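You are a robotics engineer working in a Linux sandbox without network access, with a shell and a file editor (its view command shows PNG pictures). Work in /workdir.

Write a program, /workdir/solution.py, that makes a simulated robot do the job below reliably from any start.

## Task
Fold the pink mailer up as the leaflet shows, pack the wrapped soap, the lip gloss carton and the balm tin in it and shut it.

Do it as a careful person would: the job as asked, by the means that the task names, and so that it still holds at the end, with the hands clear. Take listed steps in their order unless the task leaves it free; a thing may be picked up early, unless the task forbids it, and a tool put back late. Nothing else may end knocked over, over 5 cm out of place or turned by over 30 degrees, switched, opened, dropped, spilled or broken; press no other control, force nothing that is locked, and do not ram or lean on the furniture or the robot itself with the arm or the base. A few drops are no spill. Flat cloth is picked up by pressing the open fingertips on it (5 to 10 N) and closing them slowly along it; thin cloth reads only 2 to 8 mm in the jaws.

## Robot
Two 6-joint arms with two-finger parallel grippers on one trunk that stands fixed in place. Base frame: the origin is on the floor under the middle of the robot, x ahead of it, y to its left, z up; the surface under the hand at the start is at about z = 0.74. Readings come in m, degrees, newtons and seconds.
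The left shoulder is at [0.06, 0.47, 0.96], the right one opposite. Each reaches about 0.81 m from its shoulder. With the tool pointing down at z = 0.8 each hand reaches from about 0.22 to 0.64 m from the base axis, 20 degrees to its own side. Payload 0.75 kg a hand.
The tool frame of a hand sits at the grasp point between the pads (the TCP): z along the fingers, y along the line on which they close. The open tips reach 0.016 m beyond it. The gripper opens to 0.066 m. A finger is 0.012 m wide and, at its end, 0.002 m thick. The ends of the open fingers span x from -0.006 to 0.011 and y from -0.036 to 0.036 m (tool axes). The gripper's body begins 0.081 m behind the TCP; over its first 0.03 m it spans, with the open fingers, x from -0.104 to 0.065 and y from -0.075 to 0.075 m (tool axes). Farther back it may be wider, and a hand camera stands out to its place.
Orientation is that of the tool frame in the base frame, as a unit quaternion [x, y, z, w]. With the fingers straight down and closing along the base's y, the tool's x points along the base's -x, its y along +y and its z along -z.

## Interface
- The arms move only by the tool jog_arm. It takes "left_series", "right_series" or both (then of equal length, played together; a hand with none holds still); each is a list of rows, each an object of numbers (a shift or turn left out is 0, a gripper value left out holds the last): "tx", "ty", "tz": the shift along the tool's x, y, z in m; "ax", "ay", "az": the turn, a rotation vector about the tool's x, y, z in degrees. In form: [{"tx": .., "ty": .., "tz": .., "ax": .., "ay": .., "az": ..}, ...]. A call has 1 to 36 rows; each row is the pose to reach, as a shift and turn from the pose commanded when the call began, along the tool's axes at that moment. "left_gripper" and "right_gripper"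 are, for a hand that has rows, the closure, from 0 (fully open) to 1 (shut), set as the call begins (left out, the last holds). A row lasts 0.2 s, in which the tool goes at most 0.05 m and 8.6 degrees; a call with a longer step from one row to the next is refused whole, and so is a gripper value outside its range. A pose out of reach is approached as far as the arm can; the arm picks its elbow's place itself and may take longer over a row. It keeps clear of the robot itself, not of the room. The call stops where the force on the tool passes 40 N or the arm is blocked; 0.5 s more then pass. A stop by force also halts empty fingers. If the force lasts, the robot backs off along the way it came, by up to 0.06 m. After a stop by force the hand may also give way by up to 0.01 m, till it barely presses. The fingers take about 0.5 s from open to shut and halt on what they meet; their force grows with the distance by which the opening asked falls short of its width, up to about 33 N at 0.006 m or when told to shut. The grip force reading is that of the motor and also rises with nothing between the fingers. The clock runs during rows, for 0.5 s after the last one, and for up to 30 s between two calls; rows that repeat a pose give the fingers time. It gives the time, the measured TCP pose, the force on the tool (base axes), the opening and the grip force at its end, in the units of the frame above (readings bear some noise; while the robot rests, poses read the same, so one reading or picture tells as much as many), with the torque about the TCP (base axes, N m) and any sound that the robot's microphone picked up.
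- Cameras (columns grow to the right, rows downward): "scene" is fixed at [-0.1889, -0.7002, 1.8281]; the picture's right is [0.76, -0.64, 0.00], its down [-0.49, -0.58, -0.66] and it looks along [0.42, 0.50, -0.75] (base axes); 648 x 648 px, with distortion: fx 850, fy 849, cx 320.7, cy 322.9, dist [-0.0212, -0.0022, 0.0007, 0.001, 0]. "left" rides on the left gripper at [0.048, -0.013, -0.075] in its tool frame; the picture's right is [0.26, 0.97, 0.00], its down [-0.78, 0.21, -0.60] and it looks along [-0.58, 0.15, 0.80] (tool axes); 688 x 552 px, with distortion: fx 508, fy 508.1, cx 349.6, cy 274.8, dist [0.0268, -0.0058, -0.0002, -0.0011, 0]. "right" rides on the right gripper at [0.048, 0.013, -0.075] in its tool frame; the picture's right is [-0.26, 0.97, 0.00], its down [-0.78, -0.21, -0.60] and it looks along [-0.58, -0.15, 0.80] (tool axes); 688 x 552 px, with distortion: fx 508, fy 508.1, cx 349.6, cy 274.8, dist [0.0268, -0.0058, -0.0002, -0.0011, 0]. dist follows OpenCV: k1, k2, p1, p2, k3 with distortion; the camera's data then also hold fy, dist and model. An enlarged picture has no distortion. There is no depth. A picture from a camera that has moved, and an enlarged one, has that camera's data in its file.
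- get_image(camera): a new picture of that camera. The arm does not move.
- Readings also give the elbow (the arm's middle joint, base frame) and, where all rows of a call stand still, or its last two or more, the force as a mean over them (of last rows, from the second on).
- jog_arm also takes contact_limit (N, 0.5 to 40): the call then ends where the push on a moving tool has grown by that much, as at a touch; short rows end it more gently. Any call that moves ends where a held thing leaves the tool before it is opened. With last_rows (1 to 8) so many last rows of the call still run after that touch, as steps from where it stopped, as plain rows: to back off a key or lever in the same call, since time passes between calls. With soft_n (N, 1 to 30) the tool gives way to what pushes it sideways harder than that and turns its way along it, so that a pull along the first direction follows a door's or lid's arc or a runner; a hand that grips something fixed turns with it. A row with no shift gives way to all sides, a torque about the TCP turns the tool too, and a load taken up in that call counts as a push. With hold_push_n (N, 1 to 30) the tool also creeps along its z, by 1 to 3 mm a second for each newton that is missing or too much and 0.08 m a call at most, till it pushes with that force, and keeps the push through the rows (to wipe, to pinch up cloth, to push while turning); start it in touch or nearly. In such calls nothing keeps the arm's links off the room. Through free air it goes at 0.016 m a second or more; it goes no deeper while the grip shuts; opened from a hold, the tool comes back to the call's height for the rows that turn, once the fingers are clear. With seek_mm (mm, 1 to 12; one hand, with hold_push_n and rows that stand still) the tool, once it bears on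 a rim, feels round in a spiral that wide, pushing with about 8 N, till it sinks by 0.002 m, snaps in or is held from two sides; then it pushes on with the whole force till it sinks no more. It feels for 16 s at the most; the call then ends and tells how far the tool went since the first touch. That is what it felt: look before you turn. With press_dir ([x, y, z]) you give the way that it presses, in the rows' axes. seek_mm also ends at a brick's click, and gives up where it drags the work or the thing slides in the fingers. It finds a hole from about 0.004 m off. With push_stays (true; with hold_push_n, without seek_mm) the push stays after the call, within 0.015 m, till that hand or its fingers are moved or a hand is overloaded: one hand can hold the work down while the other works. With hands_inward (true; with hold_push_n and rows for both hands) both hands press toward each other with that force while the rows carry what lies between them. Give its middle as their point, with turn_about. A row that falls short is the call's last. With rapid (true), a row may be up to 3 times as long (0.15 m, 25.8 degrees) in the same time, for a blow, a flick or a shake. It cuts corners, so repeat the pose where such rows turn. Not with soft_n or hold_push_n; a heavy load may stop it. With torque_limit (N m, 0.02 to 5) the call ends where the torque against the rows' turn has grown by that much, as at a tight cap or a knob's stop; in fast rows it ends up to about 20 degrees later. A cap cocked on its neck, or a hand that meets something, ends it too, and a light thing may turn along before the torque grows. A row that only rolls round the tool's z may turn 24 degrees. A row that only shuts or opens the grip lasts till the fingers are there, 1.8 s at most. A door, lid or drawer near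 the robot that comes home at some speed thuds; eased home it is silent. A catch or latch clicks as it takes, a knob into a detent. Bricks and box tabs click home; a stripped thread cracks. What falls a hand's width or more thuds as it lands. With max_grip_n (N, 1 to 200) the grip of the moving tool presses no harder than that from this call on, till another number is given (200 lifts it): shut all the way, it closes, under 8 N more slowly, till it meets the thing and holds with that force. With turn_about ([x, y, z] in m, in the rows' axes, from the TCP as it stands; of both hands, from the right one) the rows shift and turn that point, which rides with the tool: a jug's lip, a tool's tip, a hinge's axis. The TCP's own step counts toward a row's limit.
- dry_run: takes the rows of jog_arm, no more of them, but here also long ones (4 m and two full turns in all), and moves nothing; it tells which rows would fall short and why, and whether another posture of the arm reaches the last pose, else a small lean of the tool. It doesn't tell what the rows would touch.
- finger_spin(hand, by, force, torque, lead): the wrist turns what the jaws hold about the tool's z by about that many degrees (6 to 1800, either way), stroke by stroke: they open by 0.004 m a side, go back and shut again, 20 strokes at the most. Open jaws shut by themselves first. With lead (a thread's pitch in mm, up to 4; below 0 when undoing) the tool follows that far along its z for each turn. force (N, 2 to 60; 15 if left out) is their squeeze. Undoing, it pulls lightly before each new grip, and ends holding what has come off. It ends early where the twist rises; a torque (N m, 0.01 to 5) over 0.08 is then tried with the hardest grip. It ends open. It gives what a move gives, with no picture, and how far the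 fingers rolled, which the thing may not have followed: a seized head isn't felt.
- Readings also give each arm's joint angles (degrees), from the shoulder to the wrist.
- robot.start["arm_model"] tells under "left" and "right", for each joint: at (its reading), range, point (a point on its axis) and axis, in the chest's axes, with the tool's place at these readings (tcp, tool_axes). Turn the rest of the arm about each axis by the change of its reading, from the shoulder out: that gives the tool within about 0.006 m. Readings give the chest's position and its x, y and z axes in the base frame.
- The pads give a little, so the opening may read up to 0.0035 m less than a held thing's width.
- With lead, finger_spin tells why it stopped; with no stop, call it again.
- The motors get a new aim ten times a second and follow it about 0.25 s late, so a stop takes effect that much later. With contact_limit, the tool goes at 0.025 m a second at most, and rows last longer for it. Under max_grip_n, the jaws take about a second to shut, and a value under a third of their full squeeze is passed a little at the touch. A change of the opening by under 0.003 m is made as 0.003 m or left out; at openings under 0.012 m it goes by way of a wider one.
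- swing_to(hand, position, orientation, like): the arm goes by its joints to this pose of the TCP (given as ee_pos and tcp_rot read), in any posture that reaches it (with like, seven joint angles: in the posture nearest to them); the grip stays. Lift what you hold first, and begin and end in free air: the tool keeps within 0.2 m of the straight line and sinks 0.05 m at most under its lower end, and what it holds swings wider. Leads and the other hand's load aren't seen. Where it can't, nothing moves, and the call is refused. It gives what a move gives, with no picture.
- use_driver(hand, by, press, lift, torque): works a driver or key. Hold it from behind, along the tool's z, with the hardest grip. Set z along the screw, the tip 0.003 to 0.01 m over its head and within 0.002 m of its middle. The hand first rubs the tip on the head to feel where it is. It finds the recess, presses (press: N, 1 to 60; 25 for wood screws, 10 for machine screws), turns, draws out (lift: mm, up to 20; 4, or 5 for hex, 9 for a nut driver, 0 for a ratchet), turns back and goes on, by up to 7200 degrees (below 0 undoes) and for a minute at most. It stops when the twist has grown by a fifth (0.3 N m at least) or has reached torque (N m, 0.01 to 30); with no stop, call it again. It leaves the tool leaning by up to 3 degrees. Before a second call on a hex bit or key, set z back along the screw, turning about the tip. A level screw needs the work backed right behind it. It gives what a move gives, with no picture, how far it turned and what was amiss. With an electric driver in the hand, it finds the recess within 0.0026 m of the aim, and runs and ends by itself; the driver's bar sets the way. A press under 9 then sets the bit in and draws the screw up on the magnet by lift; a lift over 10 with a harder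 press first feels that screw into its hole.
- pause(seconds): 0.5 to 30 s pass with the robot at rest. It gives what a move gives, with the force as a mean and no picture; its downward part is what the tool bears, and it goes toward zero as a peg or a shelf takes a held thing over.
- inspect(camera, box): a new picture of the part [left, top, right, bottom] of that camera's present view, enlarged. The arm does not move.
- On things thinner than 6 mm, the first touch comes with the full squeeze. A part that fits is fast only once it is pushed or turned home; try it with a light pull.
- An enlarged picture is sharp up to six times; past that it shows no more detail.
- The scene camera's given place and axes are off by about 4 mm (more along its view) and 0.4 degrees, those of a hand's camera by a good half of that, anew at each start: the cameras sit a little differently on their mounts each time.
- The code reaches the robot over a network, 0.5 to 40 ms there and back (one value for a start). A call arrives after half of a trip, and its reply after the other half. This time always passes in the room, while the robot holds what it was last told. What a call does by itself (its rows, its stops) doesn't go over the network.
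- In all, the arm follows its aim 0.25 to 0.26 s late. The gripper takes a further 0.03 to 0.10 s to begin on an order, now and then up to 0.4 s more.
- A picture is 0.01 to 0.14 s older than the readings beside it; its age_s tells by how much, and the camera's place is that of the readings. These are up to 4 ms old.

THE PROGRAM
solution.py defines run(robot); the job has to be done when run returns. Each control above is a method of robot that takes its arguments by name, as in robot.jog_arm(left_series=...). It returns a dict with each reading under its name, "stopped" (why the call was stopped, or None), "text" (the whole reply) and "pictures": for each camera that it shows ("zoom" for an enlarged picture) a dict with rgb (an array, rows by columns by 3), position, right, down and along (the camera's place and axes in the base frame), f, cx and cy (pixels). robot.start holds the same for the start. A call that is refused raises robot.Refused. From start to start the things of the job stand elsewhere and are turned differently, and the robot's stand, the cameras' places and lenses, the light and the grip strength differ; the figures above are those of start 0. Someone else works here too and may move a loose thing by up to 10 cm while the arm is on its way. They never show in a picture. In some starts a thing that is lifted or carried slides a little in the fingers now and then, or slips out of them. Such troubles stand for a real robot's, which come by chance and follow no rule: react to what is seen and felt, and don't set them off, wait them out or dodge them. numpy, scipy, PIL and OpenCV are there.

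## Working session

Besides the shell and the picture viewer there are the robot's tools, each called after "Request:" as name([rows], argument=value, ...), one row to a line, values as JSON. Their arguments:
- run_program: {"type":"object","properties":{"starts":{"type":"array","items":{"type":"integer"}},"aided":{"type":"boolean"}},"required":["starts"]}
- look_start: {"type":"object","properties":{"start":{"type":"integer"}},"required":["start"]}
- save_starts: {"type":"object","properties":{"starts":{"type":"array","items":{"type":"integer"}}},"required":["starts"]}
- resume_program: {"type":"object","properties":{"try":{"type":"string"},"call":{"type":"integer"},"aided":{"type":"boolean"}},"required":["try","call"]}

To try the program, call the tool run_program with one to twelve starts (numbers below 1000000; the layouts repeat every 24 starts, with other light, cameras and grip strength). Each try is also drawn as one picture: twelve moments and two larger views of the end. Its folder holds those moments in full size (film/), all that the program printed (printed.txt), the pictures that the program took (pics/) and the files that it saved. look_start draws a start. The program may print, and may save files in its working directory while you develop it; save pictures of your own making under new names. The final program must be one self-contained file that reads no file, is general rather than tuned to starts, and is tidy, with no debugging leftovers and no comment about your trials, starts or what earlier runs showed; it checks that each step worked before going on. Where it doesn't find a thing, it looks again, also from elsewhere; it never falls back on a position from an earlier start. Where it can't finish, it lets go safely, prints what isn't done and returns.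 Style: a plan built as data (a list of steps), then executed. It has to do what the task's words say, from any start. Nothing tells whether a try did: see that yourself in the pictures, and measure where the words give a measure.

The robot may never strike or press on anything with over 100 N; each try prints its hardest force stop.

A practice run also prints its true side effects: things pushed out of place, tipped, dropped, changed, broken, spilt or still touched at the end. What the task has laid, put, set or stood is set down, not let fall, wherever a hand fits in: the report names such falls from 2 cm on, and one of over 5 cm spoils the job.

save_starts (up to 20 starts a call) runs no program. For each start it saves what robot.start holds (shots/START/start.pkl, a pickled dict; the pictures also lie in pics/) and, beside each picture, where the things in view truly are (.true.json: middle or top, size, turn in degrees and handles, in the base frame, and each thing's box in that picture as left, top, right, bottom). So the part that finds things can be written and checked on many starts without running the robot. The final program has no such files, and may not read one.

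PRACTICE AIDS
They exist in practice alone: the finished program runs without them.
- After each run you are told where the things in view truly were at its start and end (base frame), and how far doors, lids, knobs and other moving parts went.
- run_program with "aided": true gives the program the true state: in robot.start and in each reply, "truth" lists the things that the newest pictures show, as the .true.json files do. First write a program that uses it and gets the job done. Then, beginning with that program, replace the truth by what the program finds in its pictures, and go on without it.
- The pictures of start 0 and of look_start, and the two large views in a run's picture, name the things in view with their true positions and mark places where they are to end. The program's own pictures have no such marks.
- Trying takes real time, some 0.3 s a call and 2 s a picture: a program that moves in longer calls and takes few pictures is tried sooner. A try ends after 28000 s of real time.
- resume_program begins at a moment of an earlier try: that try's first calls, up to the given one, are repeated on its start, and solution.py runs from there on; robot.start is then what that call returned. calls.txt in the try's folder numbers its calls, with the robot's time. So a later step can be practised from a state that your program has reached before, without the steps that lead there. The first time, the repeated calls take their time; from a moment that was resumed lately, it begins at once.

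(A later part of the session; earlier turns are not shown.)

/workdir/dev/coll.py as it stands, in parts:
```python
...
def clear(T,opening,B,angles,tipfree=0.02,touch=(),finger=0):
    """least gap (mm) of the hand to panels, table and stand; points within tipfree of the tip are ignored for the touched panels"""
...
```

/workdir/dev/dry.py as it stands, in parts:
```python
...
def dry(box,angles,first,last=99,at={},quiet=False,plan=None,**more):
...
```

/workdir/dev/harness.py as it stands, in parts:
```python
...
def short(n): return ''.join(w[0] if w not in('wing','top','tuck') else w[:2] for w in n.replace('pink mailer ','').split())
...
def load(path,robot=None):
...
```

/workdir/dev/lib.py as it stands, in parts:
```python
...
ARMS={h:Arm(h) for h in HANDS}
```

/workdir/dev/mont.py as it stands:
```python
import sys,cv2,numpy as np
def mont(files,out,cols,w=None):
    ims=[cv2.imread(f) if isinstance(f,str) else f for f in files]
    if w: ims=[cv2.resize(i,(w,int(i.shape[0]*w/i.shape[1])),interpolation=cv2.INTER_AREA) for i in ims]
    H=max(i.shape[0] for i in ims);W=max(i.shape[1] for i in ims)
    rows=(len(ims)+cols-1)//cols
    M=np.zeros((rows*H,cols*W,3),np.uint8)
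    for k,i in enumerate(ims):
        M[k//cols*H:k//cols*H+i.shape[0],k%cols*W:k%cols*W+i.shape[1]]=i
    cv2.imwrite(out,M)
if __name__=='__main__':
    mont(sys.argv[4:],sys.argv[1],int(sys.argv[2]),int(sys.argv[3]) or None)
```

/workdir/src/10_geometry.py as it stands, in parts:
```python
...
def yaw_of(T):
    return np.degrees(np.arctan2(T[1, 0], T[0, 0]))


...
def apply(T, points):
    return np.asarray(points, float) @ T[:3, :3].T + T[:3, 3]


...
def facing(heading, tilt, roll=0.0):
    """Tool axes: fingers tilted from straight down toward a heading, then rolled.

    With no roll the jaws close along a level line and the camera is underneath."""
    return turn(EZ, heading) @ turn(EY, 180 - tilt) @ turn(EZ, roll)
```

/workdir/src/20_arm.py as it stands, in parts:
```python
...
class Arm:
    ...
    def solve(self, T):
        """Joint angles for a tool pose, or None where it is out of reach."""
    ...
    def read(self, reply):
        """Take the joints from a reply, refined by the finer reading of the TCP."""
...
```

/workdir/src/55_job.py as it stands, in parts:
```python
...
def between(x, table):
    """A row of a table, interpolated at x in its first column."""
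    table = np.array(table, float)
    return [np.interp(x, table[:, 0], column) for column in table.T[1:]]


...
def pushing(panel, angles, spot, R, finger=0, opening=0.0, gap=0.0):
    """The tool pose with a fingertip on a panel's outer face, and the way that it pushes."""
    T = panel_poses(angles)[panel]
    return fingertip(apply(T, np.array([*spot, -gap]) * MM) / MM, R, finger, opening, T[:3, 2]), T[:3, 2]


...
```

```bash
cd /workdir; cat dev/harness.py dev/coll.py dev/dry.py dev/lib.py
```

```text
# ------------------------------------------------ development harness
import pickle, json, os, copy
np.set_printoptions(suppress=True, linewidth=200, precision=1)
class Spy:
    def __init__(s, robot, n=0):
        s._r=robot; s.n=n; s.start=robot.start; s.Refused=robot.Refused; s.T={}; s.told={}; s.log=[]; s._take(robot.start)
    def _take(s,r):
        s.now={t['name']:t for t in r.get('truth',[])}; s.T.update(s.now)
    def __getattr__(s,k):
        f=getattr(s._r,k)
        def g(**kw):
            s.n+=1
            r=f(**kw); s._take(r)
            if r.get('stopped'): P('STOP',s.n,r['stopped'][:90],out=not QUIET)
            odd=[l[:260] for l in r.get('text','').split('\n') if not l.startswith(('time_s','left_','right_','chest','left joints','right joints','taken','truth','stopped','stops so far'))]
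            if odd and k!='inspect': P('NOTE',s.n,odd,out=not QUIET)
            return r
        return g
LOG=open('log.txt','w')
def P(*a,out=True):
    if out: print(*a)
    print(*a,file=LOG,flush=True)
def short(n): return ''.join(w[0] if w not in('wing','top','tuck') else w[:2] for w in n.replace('pink mailer ','').split())
def true_angles(spy): return {short(n):v['now'] for n,v in spy.now.items() if 'now' in v}
def show(spy,tag='',out=True):
    m=spy.now.get('pink mailer')
    P(f'#{spy.n}',tag,(m['centre'],m['yaw'],m['tilt']) if m else None,' '.join(f"{n}={v:.0f}" for n,v in sorted(true_angles(spy).items()) if abs(v)>0.9),out=out)
def true_box(spy):
    t=spy.now; m=t['pink mailer']
    loc={'right outer wall':(0.094,0),'left outer wall':(-0.094,0),'front wall':(0,-0.0595),'back wall':(0,0.0595)}
    A=[(0,0)];Bp=[m['centre'][:2]]
    for k,v in loc.items():
        if 'pink mailer '+k in t: A.append(v);Bp.append(t['pink mailer '+k]['pivot'][:2])
    A=np.array(A);Bp=np.array(Bp);a=A-A.mean(0);b=Bp-Bp.mean(0)
    yaw=np.degrees(np.arctan2((a[:,0]*b[:,1]-a[:,1]*b[:,0]).sum(),(a*b).sum())) if len(A)>3 else m['yaw']
    return flat(*(Bp.mean(0)-turn(EZ,yaw)[:2,:2]@A.mean(0)),yaw,0.74)
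def save(name,spy,obj):
    rig=obj if isinstance(obj,Rig) else obj.rig
    r=rig.robot; rig.robot=None; rep=rig.reply; rig.reply={k:v for k,v in rep.items() if k!='pictures'}
    def plain(o):
        if isinstance(o,(Rig,Arm)) or type(o).__name__ in('Job','Mailer'): return ('OBJ',type(o).__name__,{k:plain(v) for k,v in o.__dict__.items()})
        if isinstance(o,dict): return {k:plain(v) for k,v in o.items()}
        return o
    pickle.dump((spy.n,plain(obj)),open(f'ck_{name}.pkl','wb')); rig.robot=r; rig.reply=rep
    P('CK',name,spy.n,out=False)
def load(path,robot=None):
    n,o=pickle.load(open('/workdir/runs/'+path,'rb'))
    def build(o):
        if isinstance(o,tuple) and len(o)==3 and isinstance(o[0],str) and o[0]=='OBJ':
            x=object.__new__(globals()[o[1]]); x.__dict__.update({k:build(v) for k,v in o[2].items()}); return x
        if isinstance(o,dict): return {k:build(v) for k,v in o.items()}
        return o
    o=build(o)
    if robot is None: return o
    spy=Spy(robot,n); (o if isinstance(o,Rig) else o.rig).robot=spy
    return spy,o
def miss(rig,h):
    a=rig.arms[h]; return (a.tool()[:3,3]-a.tool(a.aim)[:3,3])*1000
def put(R,p,point):
    return pose(R,np.asarray(p,float)-R@point)
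def relook(rig,h,B,spans=(50,35,20,10,5,3)):
    a=rig.arms[h]; pic=rig.picture(h); cam=a.tool()@a.camera
    seen,match=fit_blank(pic,inv(cam)@B,slack=(0.003,0.01),spans=spans)
    N=cam@seen; e=inv(B)@N; P('relook',len(match[0]),e[:3,3]*1000,np.degrees(rotvec(e)))
    return N
def low_finger(R,d):
    return 1 if (R[:,1]@np.asarray(d,float))>0 else -1
def lowest(R,finger,opening):
    pts=np.array([(x,s*(opening/2+y),TIP_Z) for x in(-0.0016,0.008) for y in(0,0.0025) for s in((finger,) if finger else(-1,1))])
    z=pts@R[2]; return pts[z<z.min()+0.0004].mean(0)
def hp(B,u,v,z,heading,tilt,roll=0,point=None,opening=0):
    R=facing(heading,tilt,roll)
    if point is None: point=lowest(R,0,opening)
    return B@put(R,np.array([u,v,z])*MM,point)
def bearing(rig,h,B,u,v):
    p=apply(B,(u*MM,v*MM,0))-rig.arms[h].shoulder; return np.degrees(np.arctan2(p[1],p[0]))-yaw_of(B)
def where(rig,h,B,point=None):
    a=rig.arms[h]; T=inv(B)@a.tool()
    return apply(T,lowest(T[:3,:3],0,a.opening) if point is None else point)*1000
def pinch_lift(spy,rig,B,edge,out,name,press,force,gap=4,pre=-2.2,angles=(30,),h='left',speed=0.03,verbose=True):
    L=rig.arms[h]; d=np.array([np.cos(np.radians(out)),np.sin(np.radians(out)),0]); edge=np.array([*edge,0])*MM; gap*=MM
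    def Hr(roll,a,z,op):
        R=facing(out,a,roll); return B@put(R,edge+d*(gap-0.066)+(0,0,z),tip(low_finger(R,-d),op))
    roll=max((90,-90),key=lambda r:min(L.margin(Hr(r,0,0,.066)),L.margin(Hr(r,angles[-1],0,.066)))-0.01*abs(L.solve(Hr(r,0,0,.066))[5]))
    H=lambda *a:Hr(roll,*a)
    def tips():
        T=inv(B)@L.tool(); s=low_finger(T[:3,:3],-d)
        return [np.array([(p-edge)@d,p[2]])*1000 for p in (apply(T,tip(s,L.opening)),apply(T,tip(-s,L.opening)))]
    def st(a):
        if verbose: P(a,*tips(),rig.reply[h+'_ft_force'][2],L.opening,rig.reply[h+'_grasp_force'],true_angles(spy).get(name))
    rig.glide({h:H(pre,0.04,0.066)},jaws={h:0.066}); B=relook(rig,h,B); rig.line({h:H(pre,0.008,0.066)},free=True); rig.settle(h); B=relook(rig,h,B,(10,5,3))
    z=0.003-press*MM
    rig.line({h:H(pre,z,0.066)},speed=0.012); st('down')
    op=0.066-gap-0.001
    rig.line({h:H(pre,z,op)},speed=0.012,jaws={h:0},wait=2,max_grip_n=force); st('pinch')
    for a in angles:
        rig.line({h:H(a,z,op)},speed=speed); st(a)
        if rig.reply[h+'_grasp_force']<0.8: break
    rig.line({h:H(a,z,0.066)},jaws={h:0.066},wait=1,max_grip_n=200)
    rig.line({h:H(a,0.06,0.066)}); show(spy,'up')
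    return B
def fingers(rig,h,B):
    a=rig.arms[h]; T=inv(B)@a.tool(); return [apply(T,tip(s,a.opening))*1000 for s in(-1,1)]
def best_roll(rig,h,make,rolls=(90,-90)):
    a=rig.arms[h]
    def sc(r):
        Ts=make(r); Ts=[Ts] if isinstance(Ts,np.ndarray) else Ts
        m=min(a.margin(T) for T in Ts); return min(m,25)-(0.01*abs(a.solve(Ts[0])[5]) if m>-90 else 0)
    return max(rolls,key=sc)
def pinch2(spy,rig,B,edge,out,name,press=12,force=5,gap=4,pre=-2.0,angles=(10,20,30),h='left',speed=0.03,verbose=True,look=True):
    L=rig.arms[h]; d=np.array([np.cos(np.radians(out)),np.sin(np.radians(out)),0]); edge=np.array([*edge,0])*MM; gap*=MM
    def Hr(roll,a,z,op):
        R=facing(out,a,roll); return B@put(R,edge+d*(gap-0.066)+(0,0,z),tip(low_finger(R,-d),op))
    roll=best_roll(rig,h,lambda r:[Hr(r,0,0,.066),Hr(r,angles[-1],0,.066)])
    H=lambda *a:Hr(roll,*a)
    def tips():
        T=inv(B)@L.tool(); s=low_finger(T[:3,:3],-d)
        return [np.array([(p-edge)@d,p[2]])*1000 for p in (apply(T,tip(s,L.opening)),apply(T,tip(-s,L.opening)))]
    def st(a):
        if verbose: P(a,*tips(),rig.reply[h+'_ft_force'][2],L.opening,rig.reply[h+'_grasp_force'],true_angles(spy).get(name),spy.now['pink mailer']['centre'][:2])
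    rig.glide({h:H(pre,0.04,0.066)},jaws={h:0.066})
    if look: B=relook(rig,h,B)
    rig.line({h:H(pre,0.008,0.066)},free=True); rig.settle(h)
    if look: B=relook(rig,h,B,(10,5,3))
    rig.line({h:H(pre,0.001,0.066)},speed=0.012); z=tips()[0][1]*MM; rig.press({h:press}); st('down')
    op=0.066-gap-0.001
    rig.line({h:H(pre,z,op)},speed=0.012,jaws={h:0},wait=2,max_grip_n=force); st('pinch')
    for a in angles:
        rig.line({h:H(a,z,op)},speed=speed); st(a)
        if rig.reply[h+'_grasp_force']<0.8: break
    L.push=np.zeros(3)
    rig.line({h:H(a,z+0.002,0.066)},jaws={h:0.066},wait=1,max_grip_n=200)
    rig.line({h:H(a,0.06,0.066)}); show(spy,'up')
    return B
def sp(B,u,v,z,heading,tilt,roll,opening=0.066):
    """lowest point of the lower finger at u,v,z"""
    R=facing(heading,tilt,roll); f=1 if R[2,1]<0 else -1
    return B@put(R,np.array([u,v,z])*MM,tip(f,opening)+(0,f*0.0025*(tilt>5),0))
def spw(rig,h,B):
    a=rig.arms[h]; T=inv(B)@a.tool(); f=1 if T[2,1]<0 else -1
    return apply(T,tip(f,a.opening)+(0,f*0.0025,0))*1000
def F(rig,h,B): return B[:3,:3].T@np.array(rig.reply[h+'_ft_force'])
def boxnow(spy,rig): return rig.C@true_box(spy)
def hold(rig,h,B,u,v,heading,tilt,roll,force,z=3):
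    H=lambda z:hp(B,u,v,z,heading,tilt,roll)
    rig.glide({h:H(z+50)},jaws={h:0}); rig.line({h:H(z+6)},free=True); rig.line({h:H(z-4)},speed=0.02); rig.press({h:force})
def unhold(rig,h,up=0.06):
    a=rig.arms[h]; a.push=np.zeros(3); rig.line({h:shift(z=up)@a.tool(a.aim)})
def on_panel(B,name,angles,u,v,z=1.5):
    return B@panel_poses(angles)[name]@shift(u*MM,v*MM,z*MM)
def wallgrip(B,u,r,theta,roll,lean=0,dz=0):
    """tips r mm from the front hinge on the wall at angle theta; lean tilts the hand within the wall's plane (toward +u when positive)"""
    R=facing(90,90,roll)            # fingers along +v, jaws vertical
    R=turn(EZ,lean)@R
    return shift(z=dz*MM)@B@panel_poses({'front wall':theta})['front wall']@put(R,np.array([u,-59.5-r,1.5])*MM,tip(0))
def edgegrip(B,name,angles,along,r,roll,lean=0,dz=0):
    """tips r mm from the panel's crease, fingers pointing at the crease"""
    _,point,out,_=PANELS[name]
    R=turn(EZ,lean)@facing(np.degrees(np.arctan2(-out[1],-out[0])),90,roll)
    return shift(z=dz*MM)@B@panel_poses(angles)[name]@put(R,point+out*r*MM+abs(out[[1,0,2]])*along*MM,tip(0))
def natural(rig,h,p,tilt,rolls=(0,),dh=0):
    """world tool axes heading along the arm's bearing"""
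    a=rig.arms[h]; b=np.degrees(np.arctan2(*(np.asarray(p)-a.shoulder)[1::-1]))
    return facing(b+dh,tilt,rolls[0])
def drag(spy,rig,B,goal,spots={'left':(-118,90),'right':(125,0)},N=13):
    n=int(max(abs(wrap(yaw_of(goal)-yaw_of(B)))/20,np.linalg.norm(goal[:2,3]-B[:2,3])/0.08))+1
    Bs=[blend(B,goal,k/(n*4)) for k in range(n*4+1)]
    pts={h:[apply(b,np.array([*spots[h],3])*MM) for b in Bs] for h in HANDS}
    def H(h,p,dz=0):
        R=natural(rig,h,p,tilt[h]); return put(R,p+(0,0,dz*MM),lowest(R,0,0))
    tilt={}
    for h in HANDS:
        for t in (0,10,20,30,38,45,50):
            tilt[h]=t
            if min(rig.arms[h].margin(H(h,p,dz)) for p in pts[h] for dz in(0,50))>15: break
    P('tilt',tilt)
    rig.glide({h:H(h,pts[h][0],50) for h in HANDS},jaws={h:0 for h in HANDS}); rig.line({h:H(h,pts[h][0],7) for h in HANDS},free=True)
    rig.line({h:H(h,pts[h][0],-4) for h in HANDS},speed=0.02)
    dz={h:where(rig,h,B)[2]-3 for h in HANDS}; rig.press({h:N for h in HANDS}); P('dz',dz)
    for k in range(n):
        for h in HANDS:
            d=pts[h][4*k+4]-pts[h][4*k]; rig.arms[h].push=-EZ*N+0.35*N*d/(np.linalg.norm(d)+0.004)
        rig.line({h:[H(h,p,dz[h]) for p in pts[h][4*k+1:4*k+5]] for h in HANDS},speed=0.04); show(spy,f"drag {miss(rig,'left')} {miss(rig,'right')} {F(rig,'left',B)} {F(rig,'right',B)}")
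    for h in HANDS: rig.arms[h].push=np.zeros(3)
    rig.line({h:shift(z=0.07)@rig.arms[h].tool() for h in HANDS})
def touching(B,panel,angles,spot,R,finger=0,opening=0.0,off=0):
    """tool pose with a fingertip on the outer face of a panel, and the way that it pushes"""
    T=panel_poses(angles)[panel]; n=T[:3,2]; p=apply(T,np.array([*spot,-off])*MM)
    c=tip_corners(finger,opening); mid=c.mean(0); lead=((c-mid)@R.T@n).max()
    return B@put(R,p-n*lead,mid),B[:3,:3]@n
def lerp(x,table):
    t=np.array(table,float); return [np.interp(x,t[:,0],t[:,k]) for k in range(1,t.shape[1])]
def status(spy,rig,B,tag,h='left'):
    o='right' if h=='left' else 'left'
    show(spy,f"{tag} m{B[:3,:3].T@miss(rig,h)} op{rig.arms[h].opening*1000:.0f} F{F(rig,h,B).round()} o{B[:3,:3].T@miss(rig,o)}")
LONG={short(n):n for n in PANELS}
QUIET=False
def _note(job,tag):
    spy=job.rig.robot
    if spy is None: return
    s=' '.join(f"{h[0]}:m{(job.box[:3,:3].T@miss(job.rig,h)).round()} op{job.rig.arms[h].opening*1000:.0f}" for h in HANDS)
    m=spy.now.get('pink mailer'); e=''
    if m: d=inv(job.box)@job.rig.C@flat(*m['centre'][:2],m['yaw'],TABLE); e=f"box({d[0,3]*1000:.0f},{d[1,3]*1000:.0f},{yaw_of(d):.0f},z{m['centre'][2]*1000-741:.0f},t{m['tilt']})"
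    old=getattr(spy,'told',{}); now=true_angles(spy); spy.told={**old,**now}
    P(f'#{spy.n}',tag,s.replace('. ',' ').replace('.]',']'),e,' '.join(f"{n}={v:.0f}" for n,v in sorted(now.items()) if abs(v-old.get(n,0))>1.9),out=not QUIET)
Job.note=_note
def zoom_on(job,half=0.3):
    spy=job.rig.robot; p=spy.start['pictures']['scene'] if 'pictures' in spy.start and 'scene' in spy.start['pictures'] else job.scene0
    q=apply(inv(camera_pose(p))@job.box,(0,0.04,0.05)); c=pixels(p,q); r=half*p['f']/q[2]
    return spy.inspect(camera='scene',box=[int(np.clip(x,0,648)) for x in (c[0]-r,c[1]-r,c[0]+r,c[1]+r)])['pictures']['zoom']
def true_look(job,tag=''):
    spy=job.rig.robot; pic=zoom_on(job)
    m=spy.now.get('pink mailer',{})
    if m.get('tilt',9)<3: job.box=boxnow(spy,job.rig)
    for n,v in true_angles(spy).items(): job.angles[LONG[n]]=v
    job.rock=m.get('tilt',0) if m.get('tilt',0)>10 else 0
    pickle.dump(dict(pic=pic,box=job.box,angles=dict(job.angles),rock=job.rock,m=m,C=job.rig.C,truth=spy.now),open(f'look_{tag}.pkl','wb'))
def run_steps(spy,job,first,last=99,look=true_look):
    for k,(f,*args) in list(enumerate(PLAN))[first:last]:
        f(job,*args)
        job.park(*HANDS)
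        spy.get_image(camera='scene'); job.note(f'{k} {f.__name__} done')
        if look: look(job,k+1)
        save(str(k+1),spy,job)
def begin(robot):
    spy=Spy(robot); rig=Rig(spy); B,scene,views,spread=survey(rig); spy.get_image(camera='scene')
    rig.C=B@inv(true_box(spy)); P('cal',len(views),round(spread,2),(B[:3,3]-true_box(spy)[:3,3])*1000)
    job=Job(rig,B); job.scene0={k:v for k,v in scene.items() if k not in('rgb','pink','hue','light')}; true_look(job,0); save('0',spy,job)
    return spy,job
ITEM_NAMES={'soap':'wrapped soap','carton':'lip gloss carton','tin':'balm tin'}
def true_find(job,item):
    spy=job.rig.robot; spy.get_image(camera='scene'); t=spy.T[ITEM_NAMES[item]]
    return t['centre'][0],t['centre'][1],t['yaw']+90*0
def items_in_box(job):
    spy=job.rig.robot; spy.get_image(camera='scene'); B=true_box(spy)
    for k,n in ITEM_NAMES.items():
        t=spy.now.get(n)
        if t: P(k,(apply(inv(B),t['centre'])*1000).round(),round(wrap(t['yaw']-yaw_of(B))),t['tilt'])
if not hasattr(Job,'find'): Job.find=true_find
def peek(job,hand,target,heading,tilt,away=0.2,roll=0,half=70):
    """put a hand camera to look at a point (mm, box frame) and take a zoom"""
    arm=job.rig.arms[hand]; R=facing(heading,tilt,roll); sight=R@arm.camera[:3,2]
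    T=pose(R,np.array(target)*MM-away*sight-R@arm.camera[:3,3]); job.go(hand,T,opening=66)
def snap(job,hand,target,half=70):
    arm=job.rig.arms[hand]; p=job.rig.robot.start['pictures'][hand] if hand in job.rig.robot.start.get('pictures',{}) else dict(f=508,cx=349.6,cy=274.8)
    c=pixels(p,apply(inv(arm.tool()@arm.camera)@job.box,np.array(target)*MM))
    return job.rig.robot.inspect(camera=hand,box=[int(x) for x in (c[0]-half,c[1]-half*0.8,c[0]+half,c[1]+half*0.8)])
def stat(job,side,t):
    spy=job.rig.robot; m=spy.now.get('pink mailer',{})
    P(spy.n,t,*[(job.box[:3,:3].T@miss(job.rig,h)).round() for h in (side,OTHER[side])],job.rig.reply[side+'_grasp_force'],round(job.rig.arms[side].opening*1000,1),{k:v for k,v in sorted(true_angles(spy).items()) if k in('bw','fw',side[0]+'wto',side[0]+'iw',side[0]+'ow')},m.get('centre'),m.get('yaw'))
from scipy.optimize import nnls
from scipy.spatial import ConvexHull
def boxpts(x,y,z): return np.array([(a,b,c) for a in x for b in y for c in z],float)*MM
def hand_parts(opening):
    h=opening/2/MM; P={}
    for s in(-1,1):
        P[f'f{s}']=np.vstack([boxpts((-1.6,8.05),(s*h,s*(h+2.5)),(15.9,)),boxpts((-25,24),(s*(h+5.8),s*(h+27.5)),(-45,))])
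        P[f'c{s}']=boxpts((-27,27),(s*(h+3),s*(h+28)),(-45,-75))
    P['rail']=boxpts((-20,22),(-77,77),(-70,-92))
    P['motor']=boxpts((-30,30),(-35,35),(-92,-200))
    P['cam']=boxpts((20,65),(-30,30),(-68,-105))
    P['stalk']=np.vstack([boxpts((-30,),(-20,20),(-100,-140)),boxpts((-70,),(-20,20),(-110,-140))])
    P['block']=np.vstack([boxpts((-62,),(-22,22),(-100,-135)),boxpts((-105,),(-22,22),(-83,-120))])
    return P
def dist(A,B):
    ca,cb=A.mean(0),B.mean(0)
    D=(A[:,None]-B[None]).reshape(-1,3)*1000
    w=3000; M=np.vstack([D.T,np.full(len(D),w)])
    x,_=nnls(M,np.array([0,0,0,w],float),maxiter=500)
    return np.linalg.norm(D.T@x/x.sum())
def hand_at(T,opening): return {k:apply(T,v) for k,v in hand_parts(opening).items()}
def panels_at(B,angles):
    out={}
    for n,T in panel_poses(angles).items():
        o=PANELS[n][3]; o=o[ConvexHull(o).vertices]
        out[n]=apply(B@T,np.vstack([np.insert(o,2,0,1),np.insert(o,2,CARD,1)]))
    return out
def gaps(A,B,limit=30):
    out=[]
    for a,p in A.items():
        for b,q in B.items():
            if max((p.min(0)-q.max(0)).max(),(q.min(0)-p.max(0)).max())*1000>limit: continue
            d=dist(p,q)
            if d<limit: out.append((round(d,1),a,b))
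    return sorted(out)
def draw(groups,eye,target,size=420,scale=1100,img=None):
    z=unit(np.array(target)-eye); x=unit(np.cross(z,EZ if abs(z[2])<0.999 else EY)); y=np.cross(z,x); R=np.array([x,y,z])
    im=np.full((size,size,3),235,np.uint8); zb=np.full((size,size),1e9,np.float32); gx,gy=np.meshgrid(np.arange(size),np.arange(size))
    for parts,col in groups:
        for p in parts.values():
            c=(p-target)@R.T; H=ConvexHull(c,qhull_options='QJ')
            for s,e in zip(H.simplices,H.equations):
                if e[2]>-1e-3: continue
                m=np.zeros((size,size),np.uint8); cv2.fillConvexPoly(m,np.round((c[s,:2]*scale+size/2)*16).astype(np.int32),1,shift=4); m=m>0
                d=-(e[3]+e[0]*(gx[m]-size/2)/scale+e[1]*(gy[m]-size/2)/scale)/e[2]; d=np.clip(d,c[s,2].min(),c[s,2].max())
                k=d<zb[m]; ii=(gy[m][k],gx[m][k]); zb[ii]=d[k]; im[ii]=np.array(col)*(0.45+0.55*abs(e[:3]@unit((0.3,0.5,0.8))))
    return im
def views(groups,target,eyes=((0,0,1),(0,-1,0.001),(-0.6,-0.8,0.7)),**k):
    return np.hstack([draw(groups,np.array(target)+e,np.array(target),**k) for e in eyes])
PINK,BLUE,GREEN=(255,150,170),(90,130,255),(90,200,110)
import functools,itertools
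@functools.lru_cache(None)
def hand_cloud(opening,step=0.006):
    pts=[];names=[]
    for n,p in hand_parts(opening).items():
        H=ConvexHull(p,qhull_options='QJ'); q=[]
        for s in H.simplices:
            a,b,c=p[s]; k=int(max(np.linalg.norm(a-b),np.linalg.norm(a-c),np.linalg.norm(b-c))/step)+1
            q+=[a+(b-a)*i/k+(c-a)*j/k for i in range(k+1) for j in range(k+1-i)]
        q=np.array(q); _,i=np.unique(np.round(q/(step*(0.6 if n[0]=='f' else 1.2))),axis=0,return_index=True); q=np.vstack([q[i],p])
        pts.append(q); names+=[n]*len(q)
    return np.vstack(pts),np.array(names)
_PL={n:ConvexHull(PANELS[n][3]).equations for n in PANELS}
def panel_gaps(pts,B,angles):
    out={}
    for n,T in panel_poses(angles).items():
        q=apply(inv(B@T),pts); e=_PL[n]
        d=np.maximum((q[:,:2]@e[:,:2].T+e[:,2]).max(1),0); out[n]=np.hypot(d,np.maximum(abs(q[:,2]-0.0015)-0.0015,0))
    return out
def clear(T,opening,B,angles,tipfree=0.02,touch=(),finger=0):
    """least gap (mm) of the hand to panels, table and stand; points within tipfree of the tip are ignored for the touched panels"""
    c,names=hand_cloud(round(opening,4)); w=apply(T,c); near=(c[:,2]>TIP_Z-tipfree)&(c[:,1]*finger>=0); best=(99,'')
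    for n,d in panel_gaps(w,B,angles).items():
        if n in touch or touch=='all': d=np.where(near,1,d)
        i=d.argmin(); best=min(best,(d[i]*1000,names[i]+'/'+short(n)))
    d=np.where(c[:,2]>TIP_Z-0.02,1,w[:,2]-TABLE); i=d.argmin(); best=min(best,(d[i]*1000,names[i]+'/table'))
    d=np.maximum(w[:,0]-0.18,w[:,2]-0.83); i=d.argmin(); best=min(best,(d[i]*1000,names[i]+'/stand'))
    return round(best[0],1),best[1]
def hands_gap(Ta,oa,Tb,ob):
    from scipy.spatial import cKDTree
    return round(cKDTree(apply(Ta,hand_cloud(round(oa,4))[0])).query(apply(Tb,hand_cloud(round(ob,4))[0]))[0].min()*1000)
exec(open('/workdir/dev/lib.py').read())
import traceback
class DryRig(Rig):
    clicks=0
    def __init__(s):
        s.robot=None; s.arms={h:Arm(h) for h in HANDS}; s.rows=0; s.quiet=False; s.stat={}
        for a in s.arms.values(): a.aim=a.joints=a.solve(parked(a.name)); a.command=a.tool()
    def play(s,tracks,jaws=None,pushes=None,wait=0,free=False,**o):
        job=s.job
        fr=[f for f in traceback.extract_stack() if f.filename=='src' and f.name not in('line','go','travel','glide','jaws','push_through','move','<listcomp>')]
        for h,v in (jaws or {}).items(): s.arms[h].opening=max(v,0.003) if v<0.003 else v
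        n=max([len(r) for r in tracks.values()]+[1]); s.rows+=n+wait+3
        def st(k,v): s.stat[k]=min(s.stat.get(k,9e9),v)
        for h,rows in tracks.items():
            a=s.arms[h]; other=s.arms[OTHER[h]]; worst={}; m=(99,); hg=999
            for i,q in list(enumerate(rows))[::-1][::2]:
                T=a.tool(q); c,names=hand_cloud(round(a.opening,3)); w=apply(T,c); far=c[:,2]<TIP_Z-0.045
                if not s.quiet:
                  for pn,d in panel_gaps(w,job.box@rocked(job.rock),job.angles).items():
                    d=np.where(far|free,d,1); k=d.argmin()
                    if d[k]<0.006: worst[names[k]+'/'+short(pn)]=min(worst.get(names[k]+'/'+short(pn),(9,)),(d[k],i))
                el=a.chain(q)[1][2]
                for nm,d in (('table',np.where(far,w[:,2]-TABLE,1)),('stand',np.maximum(w[:,0]-0.18,w[:,2]-0.83)),('leaflet',np.maximum(job.bounds[0]+(w[:,2]-TABLE)*0.25-w[:,0],w[:,2]-1.05)),('board',np.maximum(w[:,1]+0.017,w[:,2]-0.765) if fr[-1].name!='pack' else w[:,0]+9),
                             ('wall',job.bounds[1]-np.maximum(w[:,1],el[1]+0.06)),('base',np.hypot(w[:,0]-0.06,w[:,1]-a.shoulder[1])-0.09)):
                    k=d.argmin(); st(nm,d[k]*1000)
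                    if d[k]<0.008: worst[names[k]+'/'+nm]=min(worst.get(names[k]+'/'+nm,(9,)),(d[k],i))
                mm=np.r_[q-JOINT_LOW,JOINT_HIGH-q,q[4]-8]; m=min(m,(mm.min(),int(mm.argmin())%6+1 if mm.argmin()<12 else 'S',i)); st('margin',mm.min()); st('j2',q[1]); st('-j3',-q[2])
                if not s.quiet: hg=min(hg,hands_gap(T,a.opening,other.tool(tracks[other.name][min(i,len(tracks[other.name])-1)] if other.name in tracks else other.aim),other.opening))
            jump=abs(np.diff(np.vstack([a.aim]+list(rows)),axis=0)).max(); st('-jump',-jump)
            if not s.quiet and (worst or m[0]<12 or hg<25 or jump>14):
                print(f"  {'>'.join(f.name for f in fr[-2:])}:{fr[-1].lineno-BASE} {h[0]} n{len(rows)} {'free' if free else ''}",f'margin {m[0]:.0f}(j{m[1]}@{m[2]})' if m[0]<12 else '',f'hands {hg}' if hg<25 else '',f'jump {jump:.0f}' if jump>14 else '',' '.join(f'{k}={v[0]*1000:.0f}@{v[1]}' for k,v in worst.items()))
            a.aim=a.joints=rows[-1]
        return True
    def press(s,f): return True
    def settle(s,*a,**k): pass
BASE=_src[:_src.index('# ---------------------------------------------------------------- the steps')].count('\n')
Job.wait=lambda s,t:None
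Job.check_grip=Job.look_closely=lambda *a,**k:0
save=lambda *a:0
def dry(box,angles,first,last=99,at={},quiet=False,plan=None,**more):
    rig=DryRig(); rig.quiet=quiet; job=Job(rig,box); rig.job=job; job.__dict__.update(more); job.angles.update({LONG[k]:v for k,v in angles.items()})
    for h,T in at.items(): rig.arms[h].aim=rig.arms[h].joints=rig.arms[h].solve(box@T)
    for k,(f,*args) in list(enumerate(plan or PLAN))[first:last]:
        if not quiet: print(k,f.__name__,*[a for a in args if isinstance(a,str)])
        rig.stat={}
        try:
            f(job,*args); job.park(*HANDS)
        except Trouble as e: print('   TROUBLE',e,traceback.extract_tb(e.__traceback__)[1].lineno-BASE)
        if quiet: print(f'{k:2d} {f.__name__:17s}',' '.join(f'{a}={b:.0f}' for a,b in rig.stat.items()))
    if not quiet: print('seconds',rig.rows*0.2)
    return job
import glob,os,sys
_src=''.join(open(f).read() for f in sorted(glob.glob('/workdir/src/[1-8]*.py')))
exec(compile(_src,'src','exec'))
import pickle,json
np.set_printoptions(suppress=True, linewidth=200, precision=1)
def load_pic(path):
    path=path.replace('.png','').replace('.json','')
    d=json.load(open(path+'.json')); d['rgb']=cv2.imread(path+'.png')[:,:,::-1].copy(); return d
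def truth(n):
    out={}
    for f in glob.glob(f'/workdir/shots/{n}/pics/*.true.json'):
        for t in json.load(open(f))['things']: out[t['name']]=t
    return out
_h=open('/workdir/dev/harness.py').read().replace("LOG=open('log.txt','w')","LOG=open(os.devnull,'w')")
exec(compile(_h,'harness','exec'))
exec(compile(open('/workdir/dev/coll.py').read(),'coll','exec'))
ARMS={h:Arm(h) for h in HANDS}
```

```bash
cd /workdir; grep -v 'hardest\|NOTE' runs/071_start12/log.txt | head -50; echo; grep -v 'hardest\|NOTE' runs/071_start22/log.txt | head -40; ls runs/071_start12 runs/071_start12/film runs/071_start12/pics | head -100; sed -n 78,95p runs/071_start12/calls.txt | cut -c1-200
```

```text
cal 12 0.59 [ 2.7  0.8 -0.1]
CK 0 33
#34 0 fetch_blank done l:m[-1 -1  1] op66 r:m[0 0 0] op66 box(-0,0,-0,z0,t0) 
CK 1 35
#42 pinch l:m[-1  1  0] op61 r:m[-0 -2 -0] op66 box(0,0,-0,z1,t0) 
#43 bent l:m[-3  0 -1] op51 r:m[-0 -2 -0] op66 box(0,0,-0,z1,t0) llwi=38
#48 1 lift_flap done l:m[-0  0  0] op66 r:m[-0 -2  0] op66 box(3,-0,-0,z1,t0) llwi=16
CK 2 49
#53 gripped l:m[1 1 4] op2 r:m[-0 -3  1] op66 box(6,-4,-2,z1,t0) llwi=34
#54 there l:m[-0  0  3] op2 r:m[-1 -3  1] op66 box(4,-4,-2,z1,t0) 
#59 105 l:m[-4  1 -2] op2 r:m[ 0  1 -0] op0 box(8,-2,-3,z1,t1) bw=101 l=5 llwi=18
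#64 laid l:m[ 0 -1  1] op2 r:m[-2  1 -1] op0 box(8,11,-1,z39,t40) bw=42 l=2 llwi=38
#68 2 rock_blank done l:m[ 0 -1  0] op30 r:m[-2 -1 -1] op0 box(11,13,-1,z41,t43) l=0 llwi=17
CK 3 69
#79 3 raise_front_wall done l:m[ 1 -1  1] op40 r:m[-2 -1  1] op0 box(8,-0,0,z1,t0) lfe=-1
CK 4 80
STOP 86 stopped in row 12 (left hand): the force on the tool passed its limit at 40 N (the reading
STOP 90 stopped in row 8 (left hand): the force on the tool passed its limit at 40 N (the readings
#93 140 l:m[-0  0  1] op0 r:m[ 2 -0 -0] op0 box(4,0,-1,z1,t0) bw=33
#99 4 raise_back_wall done l:m[-1  0  0] op0 r:m[ 1 -0  1] op0 box(5,8,-1,z33,t32) fw=80
CK 5 100
#109 5 turn_mailer done l:m[0 0 1] op40 r:m[-2  2  1] op0 box(132,-103,-132,z38,t39) bw=40 rfe=2
CK 6 110
STOP 116 stopped in row 2 (left hand): the force on the tool passed its limit at 46 N (the readings
#120 143 l:m[-0  6 -3] op0 r:m[ 2  0 -1] op0 box(69,-125,-122,z0,t0) lfe=1
#126 143 l:m[ 0 -1  0] op0 r:m[ 2  0 -1] op0 box(65,-121,-120,z10,t9) bw=35 llwi=13
#133 6 fold_ears done l:m[-0  1  0] op0 r:m[0 0 0] op0 box(64,-121,-120,z1,t0) 
CK 7 134
#142 7 turn_mailer done l:m[-0 -0 -0] op40 r:m[ 1 -2  0] op0 box(-2,-3,0,z0,t0) 
CK 8 143
#151 143 l:m[ 0 -3 -3] op0 r:m[-2  1 -0] op0 box(-1,1,-0,z0,t0) bw=42 lbe=147
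#158 143 l:m[ 1 -4  1] op0 r:m[-2  1 -0] op0 box(-1,1,-0,z0,t0) fw=73 lbe=88 lfe=149
#165 8 fold_ears done l:m[0 0 2] op0 r:m[-0 -0  0] op0 box(2,-1,-0,z1,t0) bw=38 lfe=89
CK 9 166
#174 pushed l:m[-2  3  3] op2 r:m[-2  0 -0] op0 box(-2,0,-0,z0,t0) l=8 llwi=-24
#182 9 straighten_lid done l:m[0 0 0] op40 r:m[ 0 -0  0] op0 box(1,-2,-0,z1,t0) bw=44 l=0 llwi=0
CK 10 183
#191 90 l:m[-0 -1 -1] op2 r:m[-2 -2  2] op0 box(-1,-2,0,z1,t0) fw=91 rwto=18
#198 100 l:m[-3  1 -3] op2 r:m[ 4 -2 -8] op66 box(-6,1,1,z1,t0) row=2
#204 comb l:m[-2  1 -2] op2 r:m[-1 -0  1] op0 box(-6,1,1,z1,t0) 
#206 -9 l:m[-2  1 -3] op2 r:m[  4  -4 -14] op0 box(-5,1,1,z1,t0) 
#208 4 l:m[-2  1 -3] op2 r:m[  6  -4 -13] op0 box(-5,1,1,z1,t0) 
#210 -9 l:m[-2  1 -3] op2 r:m[  4  -4 -14] op0 box(-5,1,1,z1,t0) 
#212 4 l:m[-2  1 -3] op2 r:m[  5  -4 -12] op0 box(-4,1,1,z1,t0) 
#214 -9 l:m[-1  1 -3] op2 r:m[  4  -4 -14] op0 box(-4,1,1,z1,t0) 
#216 4 l:m[-1  1 -3] op2 r:m[  5  -3 -12] op0 box(-4,1,1,z1,t0) 
#218 -9 l:m[-1  1 -3] op2 r:m[  4  -4 -14] op0 box(-4,1,1,z1,t0) 
#220 4 l:m[-1  1 -3] op2 r:m[  5  -3 -12] op0 box(-4,1,1,z1,t0) 
#226 comb l:m[-0  1 -3] op2 r:m[-0  0  2] op0 box(-3,1,1,z1,t0) 
#228 -9 l:m[-0  1 -3] op2 r:m[  4  -5 -13] op0 box(-3,2,1,z1,t0) 

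cal 11 0.29 [-3.1  2.2  0.3]
CK 0 35
#37 0 fetch_blank done l:m[-0 -1  0] op66 r:m[ 1 -1  0] op66 box(0,0,-0,z0,t0) 
CK 1 38
#49 pinch l:m[-0  1 -0] op63 r:m[ 1 -2  0] op66 box(-0,-1,1,z1,t0) 
#50 bent l:m[-0  1 -0] op57 r:m[ 1 -2  0] op66 box(-0,-1,1,z1,t0) llwi=42
#55 1 lift_flap done l:m[ 1  1 -0] op66 r:m[ 0 -3  1] op66 box(1,-0,-0,z1,t0) llwi=18
CK 2 56
#60 gripped l:m[ 1 -0  2] op2 r:m[ 0 -3  1] op66 box(0,-2,-0,z1,t0) llwi=36
#61 there l:m[-1 -2  0] op2 r:m[-0 -3  1] op66 box(-4,-5,-1,z1,t0) 
#66 105 l:m[-3  1 -2] op2 r:m[ 1  0 -0] op0 box(-1,-4,-2,z1,t0) bw=101 l=4 llwi=15
#71 laid l:m[ 0 -1  1] op2 r:m[-1 -0  2] op0 box(1,11,-0,z38,t39) bw=43 l=0 llwi=39
#75 2 rock_blank done l:m[-0 -1 -2] op30 r:m[-1 -1  1] op0 box(2,12,-0,z39,t40) llwi=19
CK 3 76
#86 3 raise_front_wall done l:m[ 1  1 -1] op40 r:m[-2 -2  3] op0 box(1,-0,-0,z1,t0) fw=82
CK 4 87
STOP 93 stopped in row 2 (left hand): the force on the tool passed its limit at 40 N (the readings
STOP 97 stopped in row 14 (left hand): the force on the tool passed its limit at 40 N (the reading
#100 140 l:m[-0  0  0] op0 r:m[ 4 -0 -0] op0 box(8,9,-3,z1,t0) bw=36 llwi=30 rfe=-1
#106 4 raise_back_wall done l:m[ 1  0 -0] op0 r:m[0 1 1] op0 box(6,8,-4,z1,t0) bw=19 l=16
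CK 5 107
#116 5 turn_mailer done l:m[-0 -0  1] op40 r:m[-1  1  1] op0 box(2,2,-0,z0,t0) bw=30 l=19 llwi=38
CK 6 117
STOP 122 stopped in row 19 (left hand): the force on the tool passed its limit at 43 N (the reading
TROUBLE 125 the left hand was stopped on its way
soap [-420.   50.   15.] -8 0
carton [-431.  -34.   15.] -8 0
tin [-442. -113.   14.] -8 0
#126 end ([0.366, 0.22, 0.741], 87.0, 0) fw=81 lfe=-1 rbe=1 rlwi=1
runs/071_start12:
calls.txt
ck_0.pkl
ck_1.pkl
ck_10.pkl
ck_2.pkl
ck_3.pkl
ck_4.pkl
ck_5.pkl
ck_6.pkl
ck_7.pkl
ck_8.pkl
ck_9.pkl
film
film.png
log.txt
look_0.pkl
look_1.pkl
look_10.pkl
look_2.pkl
look_3.pkl
look_4.pkl
look_5.pkl
look_6.pkl
look_7.pkl
look_8.pkl
look_9.pkl
pics
printed.txt
solution.py

runs/071_start12/film:
00_0s.png
01_45s.png
02_79s.png
03_95s.png
04_134s.png
05_187s.png
06_257s.png
07_346s.png
08_446s.png
09_516s.png
10_604s.png
11_638s.png

runs/071_start12/pics:
000_left.json
000_left.png
000_right.json
000_right.png
000_scene.json
000_scene.png
004_scene.json
004_scene.png
007_left.json
007_left.png
009_left.json
009_left.png
013_left.json
013_left.png
016_left.json
016_left.png
018_left.json
018_left.png
021_left.json
021_left.png
025_right.json
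025_right.png
028_right.json
028_right.png
031_right.json
031_right.png
033_right.json
033_right.png
036_right.json
036_right.png
039_right.json
039_right.png
042_scene.json
042_scene.png
043_zoom.json
043_zoom.png
044_scene.json
044_scene.png
045_zoom.json
045_zoom.png
047_left.json
047_left.png
049_left.json
049_left.png
061_scene.json
061_scene.png
062_zoom.json
062_zoom.png
088_scene.json
088_scene.png
089_zoom.json
089_zoom.png
102_scene.json
102_scene.png
78 187.0 s jog_arm
79 187.0 s get_image
80 187.1 s inspect
81 192.2 s jog_arm
82 193.4 s jog_arm
83 194.5 s jog_arm
84 196.0 s jog_arm
85 203.4 s jog_arm
86 206.2 s jog_arm
87 207.0 s swing_to
88 207.7 s swing_to
89 208.6 s jog_arm
90 210.6 s jog_arm
91 211.3 s swing_to
92 212.1 s swing_to
93 213.4 s jog_arm
94 222.9 s pause
95 229.5 s jog_arm
```

```bash
cd /workdir; cat > /tmp/d1.py <<'E'
exec(open('/workdir/dev/dry.py').read())
for s in (12,22):
    job=load(f'071_start{s}/ck_4.pkl')
    print(s,job.box[:3,3],yaw_of(job.box),job.bounds,{short(k):round(v) for k,v in job.angles.items() if abs(v)>1})
    dry(job.box,{short(k):v for k,v in job.angles.items()},4,5,bounds=job.bounds)
    arm=ARMS['left']
    for angle in (42,50,60,70,90,118,140):
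        heading, tilt, u, v = between(angle, [(45, -58, 88, -40, 195), (90, -58, 65, 15, 175), (118, -58, 40, 25, 160),(132, -58, 22, 25, 125), (140, -58, 12, 25, 108)])
        T=pushing("lid", {"back wall": angle, "lid": 3 * (v > 122)}, (u, v), facing(heading, tilt, -90))[0]
        W=job.box@T; print(angle,W[:3,3]*1000,arm.solve(W),clear(W,0,job.box,{'back wall':angle,'front wall':80},touch='all'), apply(W,(0,0,-0.2))*1000)
E
python3 /tmp/d1.py; grep 'NOTE 86\|NOTE 90\|STOP 86' runs/071_start12/log.txt | cut -c1-600; python3 dev/mont.py /tmp/m.png 2 640 runs/071_start12/film/05_187s.png runs/071_start12/film/06_257s.png
```

```text
12 [0.4 0.2 0.7] -44.898513769869346 (0.585, np.float64(0.7986249631582021)) {'fw': 75, 'bw': 42, 'lfe': -1, 'llwi': 17, 'rlwi': 1}
4 raise_back_wall
  raise_back_wall>hold_down:-22 r n3 free margin 12(j2@2)   f1/rfe=4@2 f1/row=6@2 f-1/rwto=6@2 f-1/riw=6@2
  raise_back_wall>hold_down:-21 r n3  margin 11(j2@2)   f1/rfe=2@2 cam/board=7@2
  raise_back_wall:162 l n25 free margin 9(j2@24)   rail/table=5@24 block/leaflet=-5@24 f-1/l=5@18 f-1/tuf=0@16
  raise_back_wall:163 l n24     rail/l=0@11 motor/tuf=0@13 rail/tuf=0@11 f1/l=0@7 c1/tuf=0@9 cam/llwi=0@7 c-1/tuf=0@7 c-1/l=0@5 f-1/tuf=0@3 c1/llwi=0@5 f-1/l=0@3 f-1/llwi=1@3 block/leaflet=7@1
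  raise_back_wall:167 l n15     f1/l=0@14 c1/tuf=0@14 cam/llwi=0@14 rail/l=0@10 motor/tuf=0@12 block/tuf=0@10
seconds 33.2
42 [467.8 336.  831.7] [ -7.6  55.3  88.8  72.  100.2 -56.1] (np.float64(0.0), 'f-1/l') [512.4 530.9 838.7]
50 [461.7 321.2 843.9] [ -5.8  51.2  92.6  72.1  97.2 -55.6] (np.float64(1.1), 'f-1/l') [506.2 515.5 859.8]
60 [455.6 297.6 854.9] [ -2.5  45.9  96.5  71.9  91.6 -54. ] (np.float64(2.7), 'f-1/l') [499.6 489.8 888.5]
70 [448.9 273.4 861.8] [  1.1  41.4  99.6  71.6  85.8 -51.8] (np.float64(4.4), 'f-1/l') [492.1 461.9 912.8]
90 [436.1 225.2 863.8] [  9.3  35.1 102.9  70.3  74.  -46. ] (np.float64(7.5), 'f-1/l') [476.6 401.9 948.3]
118 [408.9 180.5 843.5] [ 23.5  27.3 105.2  52.5  52.8 -24.5] (np.float64(10.6), 'f-1/l') [437.6 305.8 996.7]
140 [414.9 181.4 791.2] [34.3 32.6 97.7 15.5 46.3 10.9] (np.float64(13.2), 'f-1/l') [424.2 221.9 986.9]
22 [0.4 0.2 0.7] -44.80855084171729 (0.585, np.float64(0.7621010937185936)) {'fw': 82, 'bw': 42, 'lfe': -1, 'llwi': 19, 'rbe': 1, 'rlwi': 1}
4 raise_back_wall
  raise_back_wall>hold_down:-22 r n3 free margin 12(j2@2)   f1/rfe=4@2 f1/row=6@2 f-1/rwto=6@2 f-1/riw=6@2
  raise_back_wall>hold_down:-21 r n3  margin 10(j2@2)   f1/rfe=1@2 cam/board=7@2
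  raise_back_wall:162 l n27 free margin 8(j2@22)   rail/table=5@26 block/leaflet=-9@22 f-1/l=0@18 f-1/tuf=0@18 f1/llwi=0@18
  raise_back_wall:163 l n24     rail/l=0@11 motor/tuf=0@13 rail/tuf=0@11 rail/llwi=6@11 f1/l=0@5 c1/tuf=0@9 cam/llwi=0@7 c-1/tuf=0@7 f-1/tuf=0@3 c1/llwi=0@5 f-1/l=0@3 f-1/llwi=1@3
  raise_back_wall:167 l n15     f1/l=0@14 c1/tuf=0@14 cam/llwi=0@14 rail/l=0@10 motor/tuf=0@12 block/tuf=0@10
seconds 33.800000000000004
42 [462.6 341.5 832.2] [ -8.4  54.7  90.2  71.3 100.3 -57. ] (np.float64(0.0), 'f-1/l') [506.9 536.4 839.1]
50 [456.5 326.7 844.3] [ -6.6  50.6  94.   71.4  97.3 -56.5] (np.float64(1.1), 'f-1/l') [500.7 521.1 860.2]
60 [450.4 303.1 855.3] [ -3.3  45.2  98.   71.4  91.7 -54.8] (np.float64(2.7), 'f-1/l') [494.1 495.3 888.9]
70 [443.8 278.8 862.3] [  0.4  40.7 101.   71.2  85.9 -52.7] (np.float64(4.4), 'f-1/l') [486.6 467.4 913.3]
90 [431.  230.6 864.2] [  8.7  34.3 104.5  70.1  74.  -46.9] (np.float64(7.5), 'f-1/l') [471.2 407.4 948.7]
118 [403.9 185.9 843.9] [ 23.1  26.3 107.   52.9  52.5 -25.4] (np.float64(10.6), 'f-1/l') [432.4 311.3 997.1]
140 [409.9 186.8 791.6] [34.1 31.5 99.7 15.8 45.5 10.5] (np.float64(13.2), 'f-1/l') [419.1 227.3 987.3]
STOP 86 stopped in row 12 (left hand): the force on the tool passed its limit at 40 N (the reading
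```

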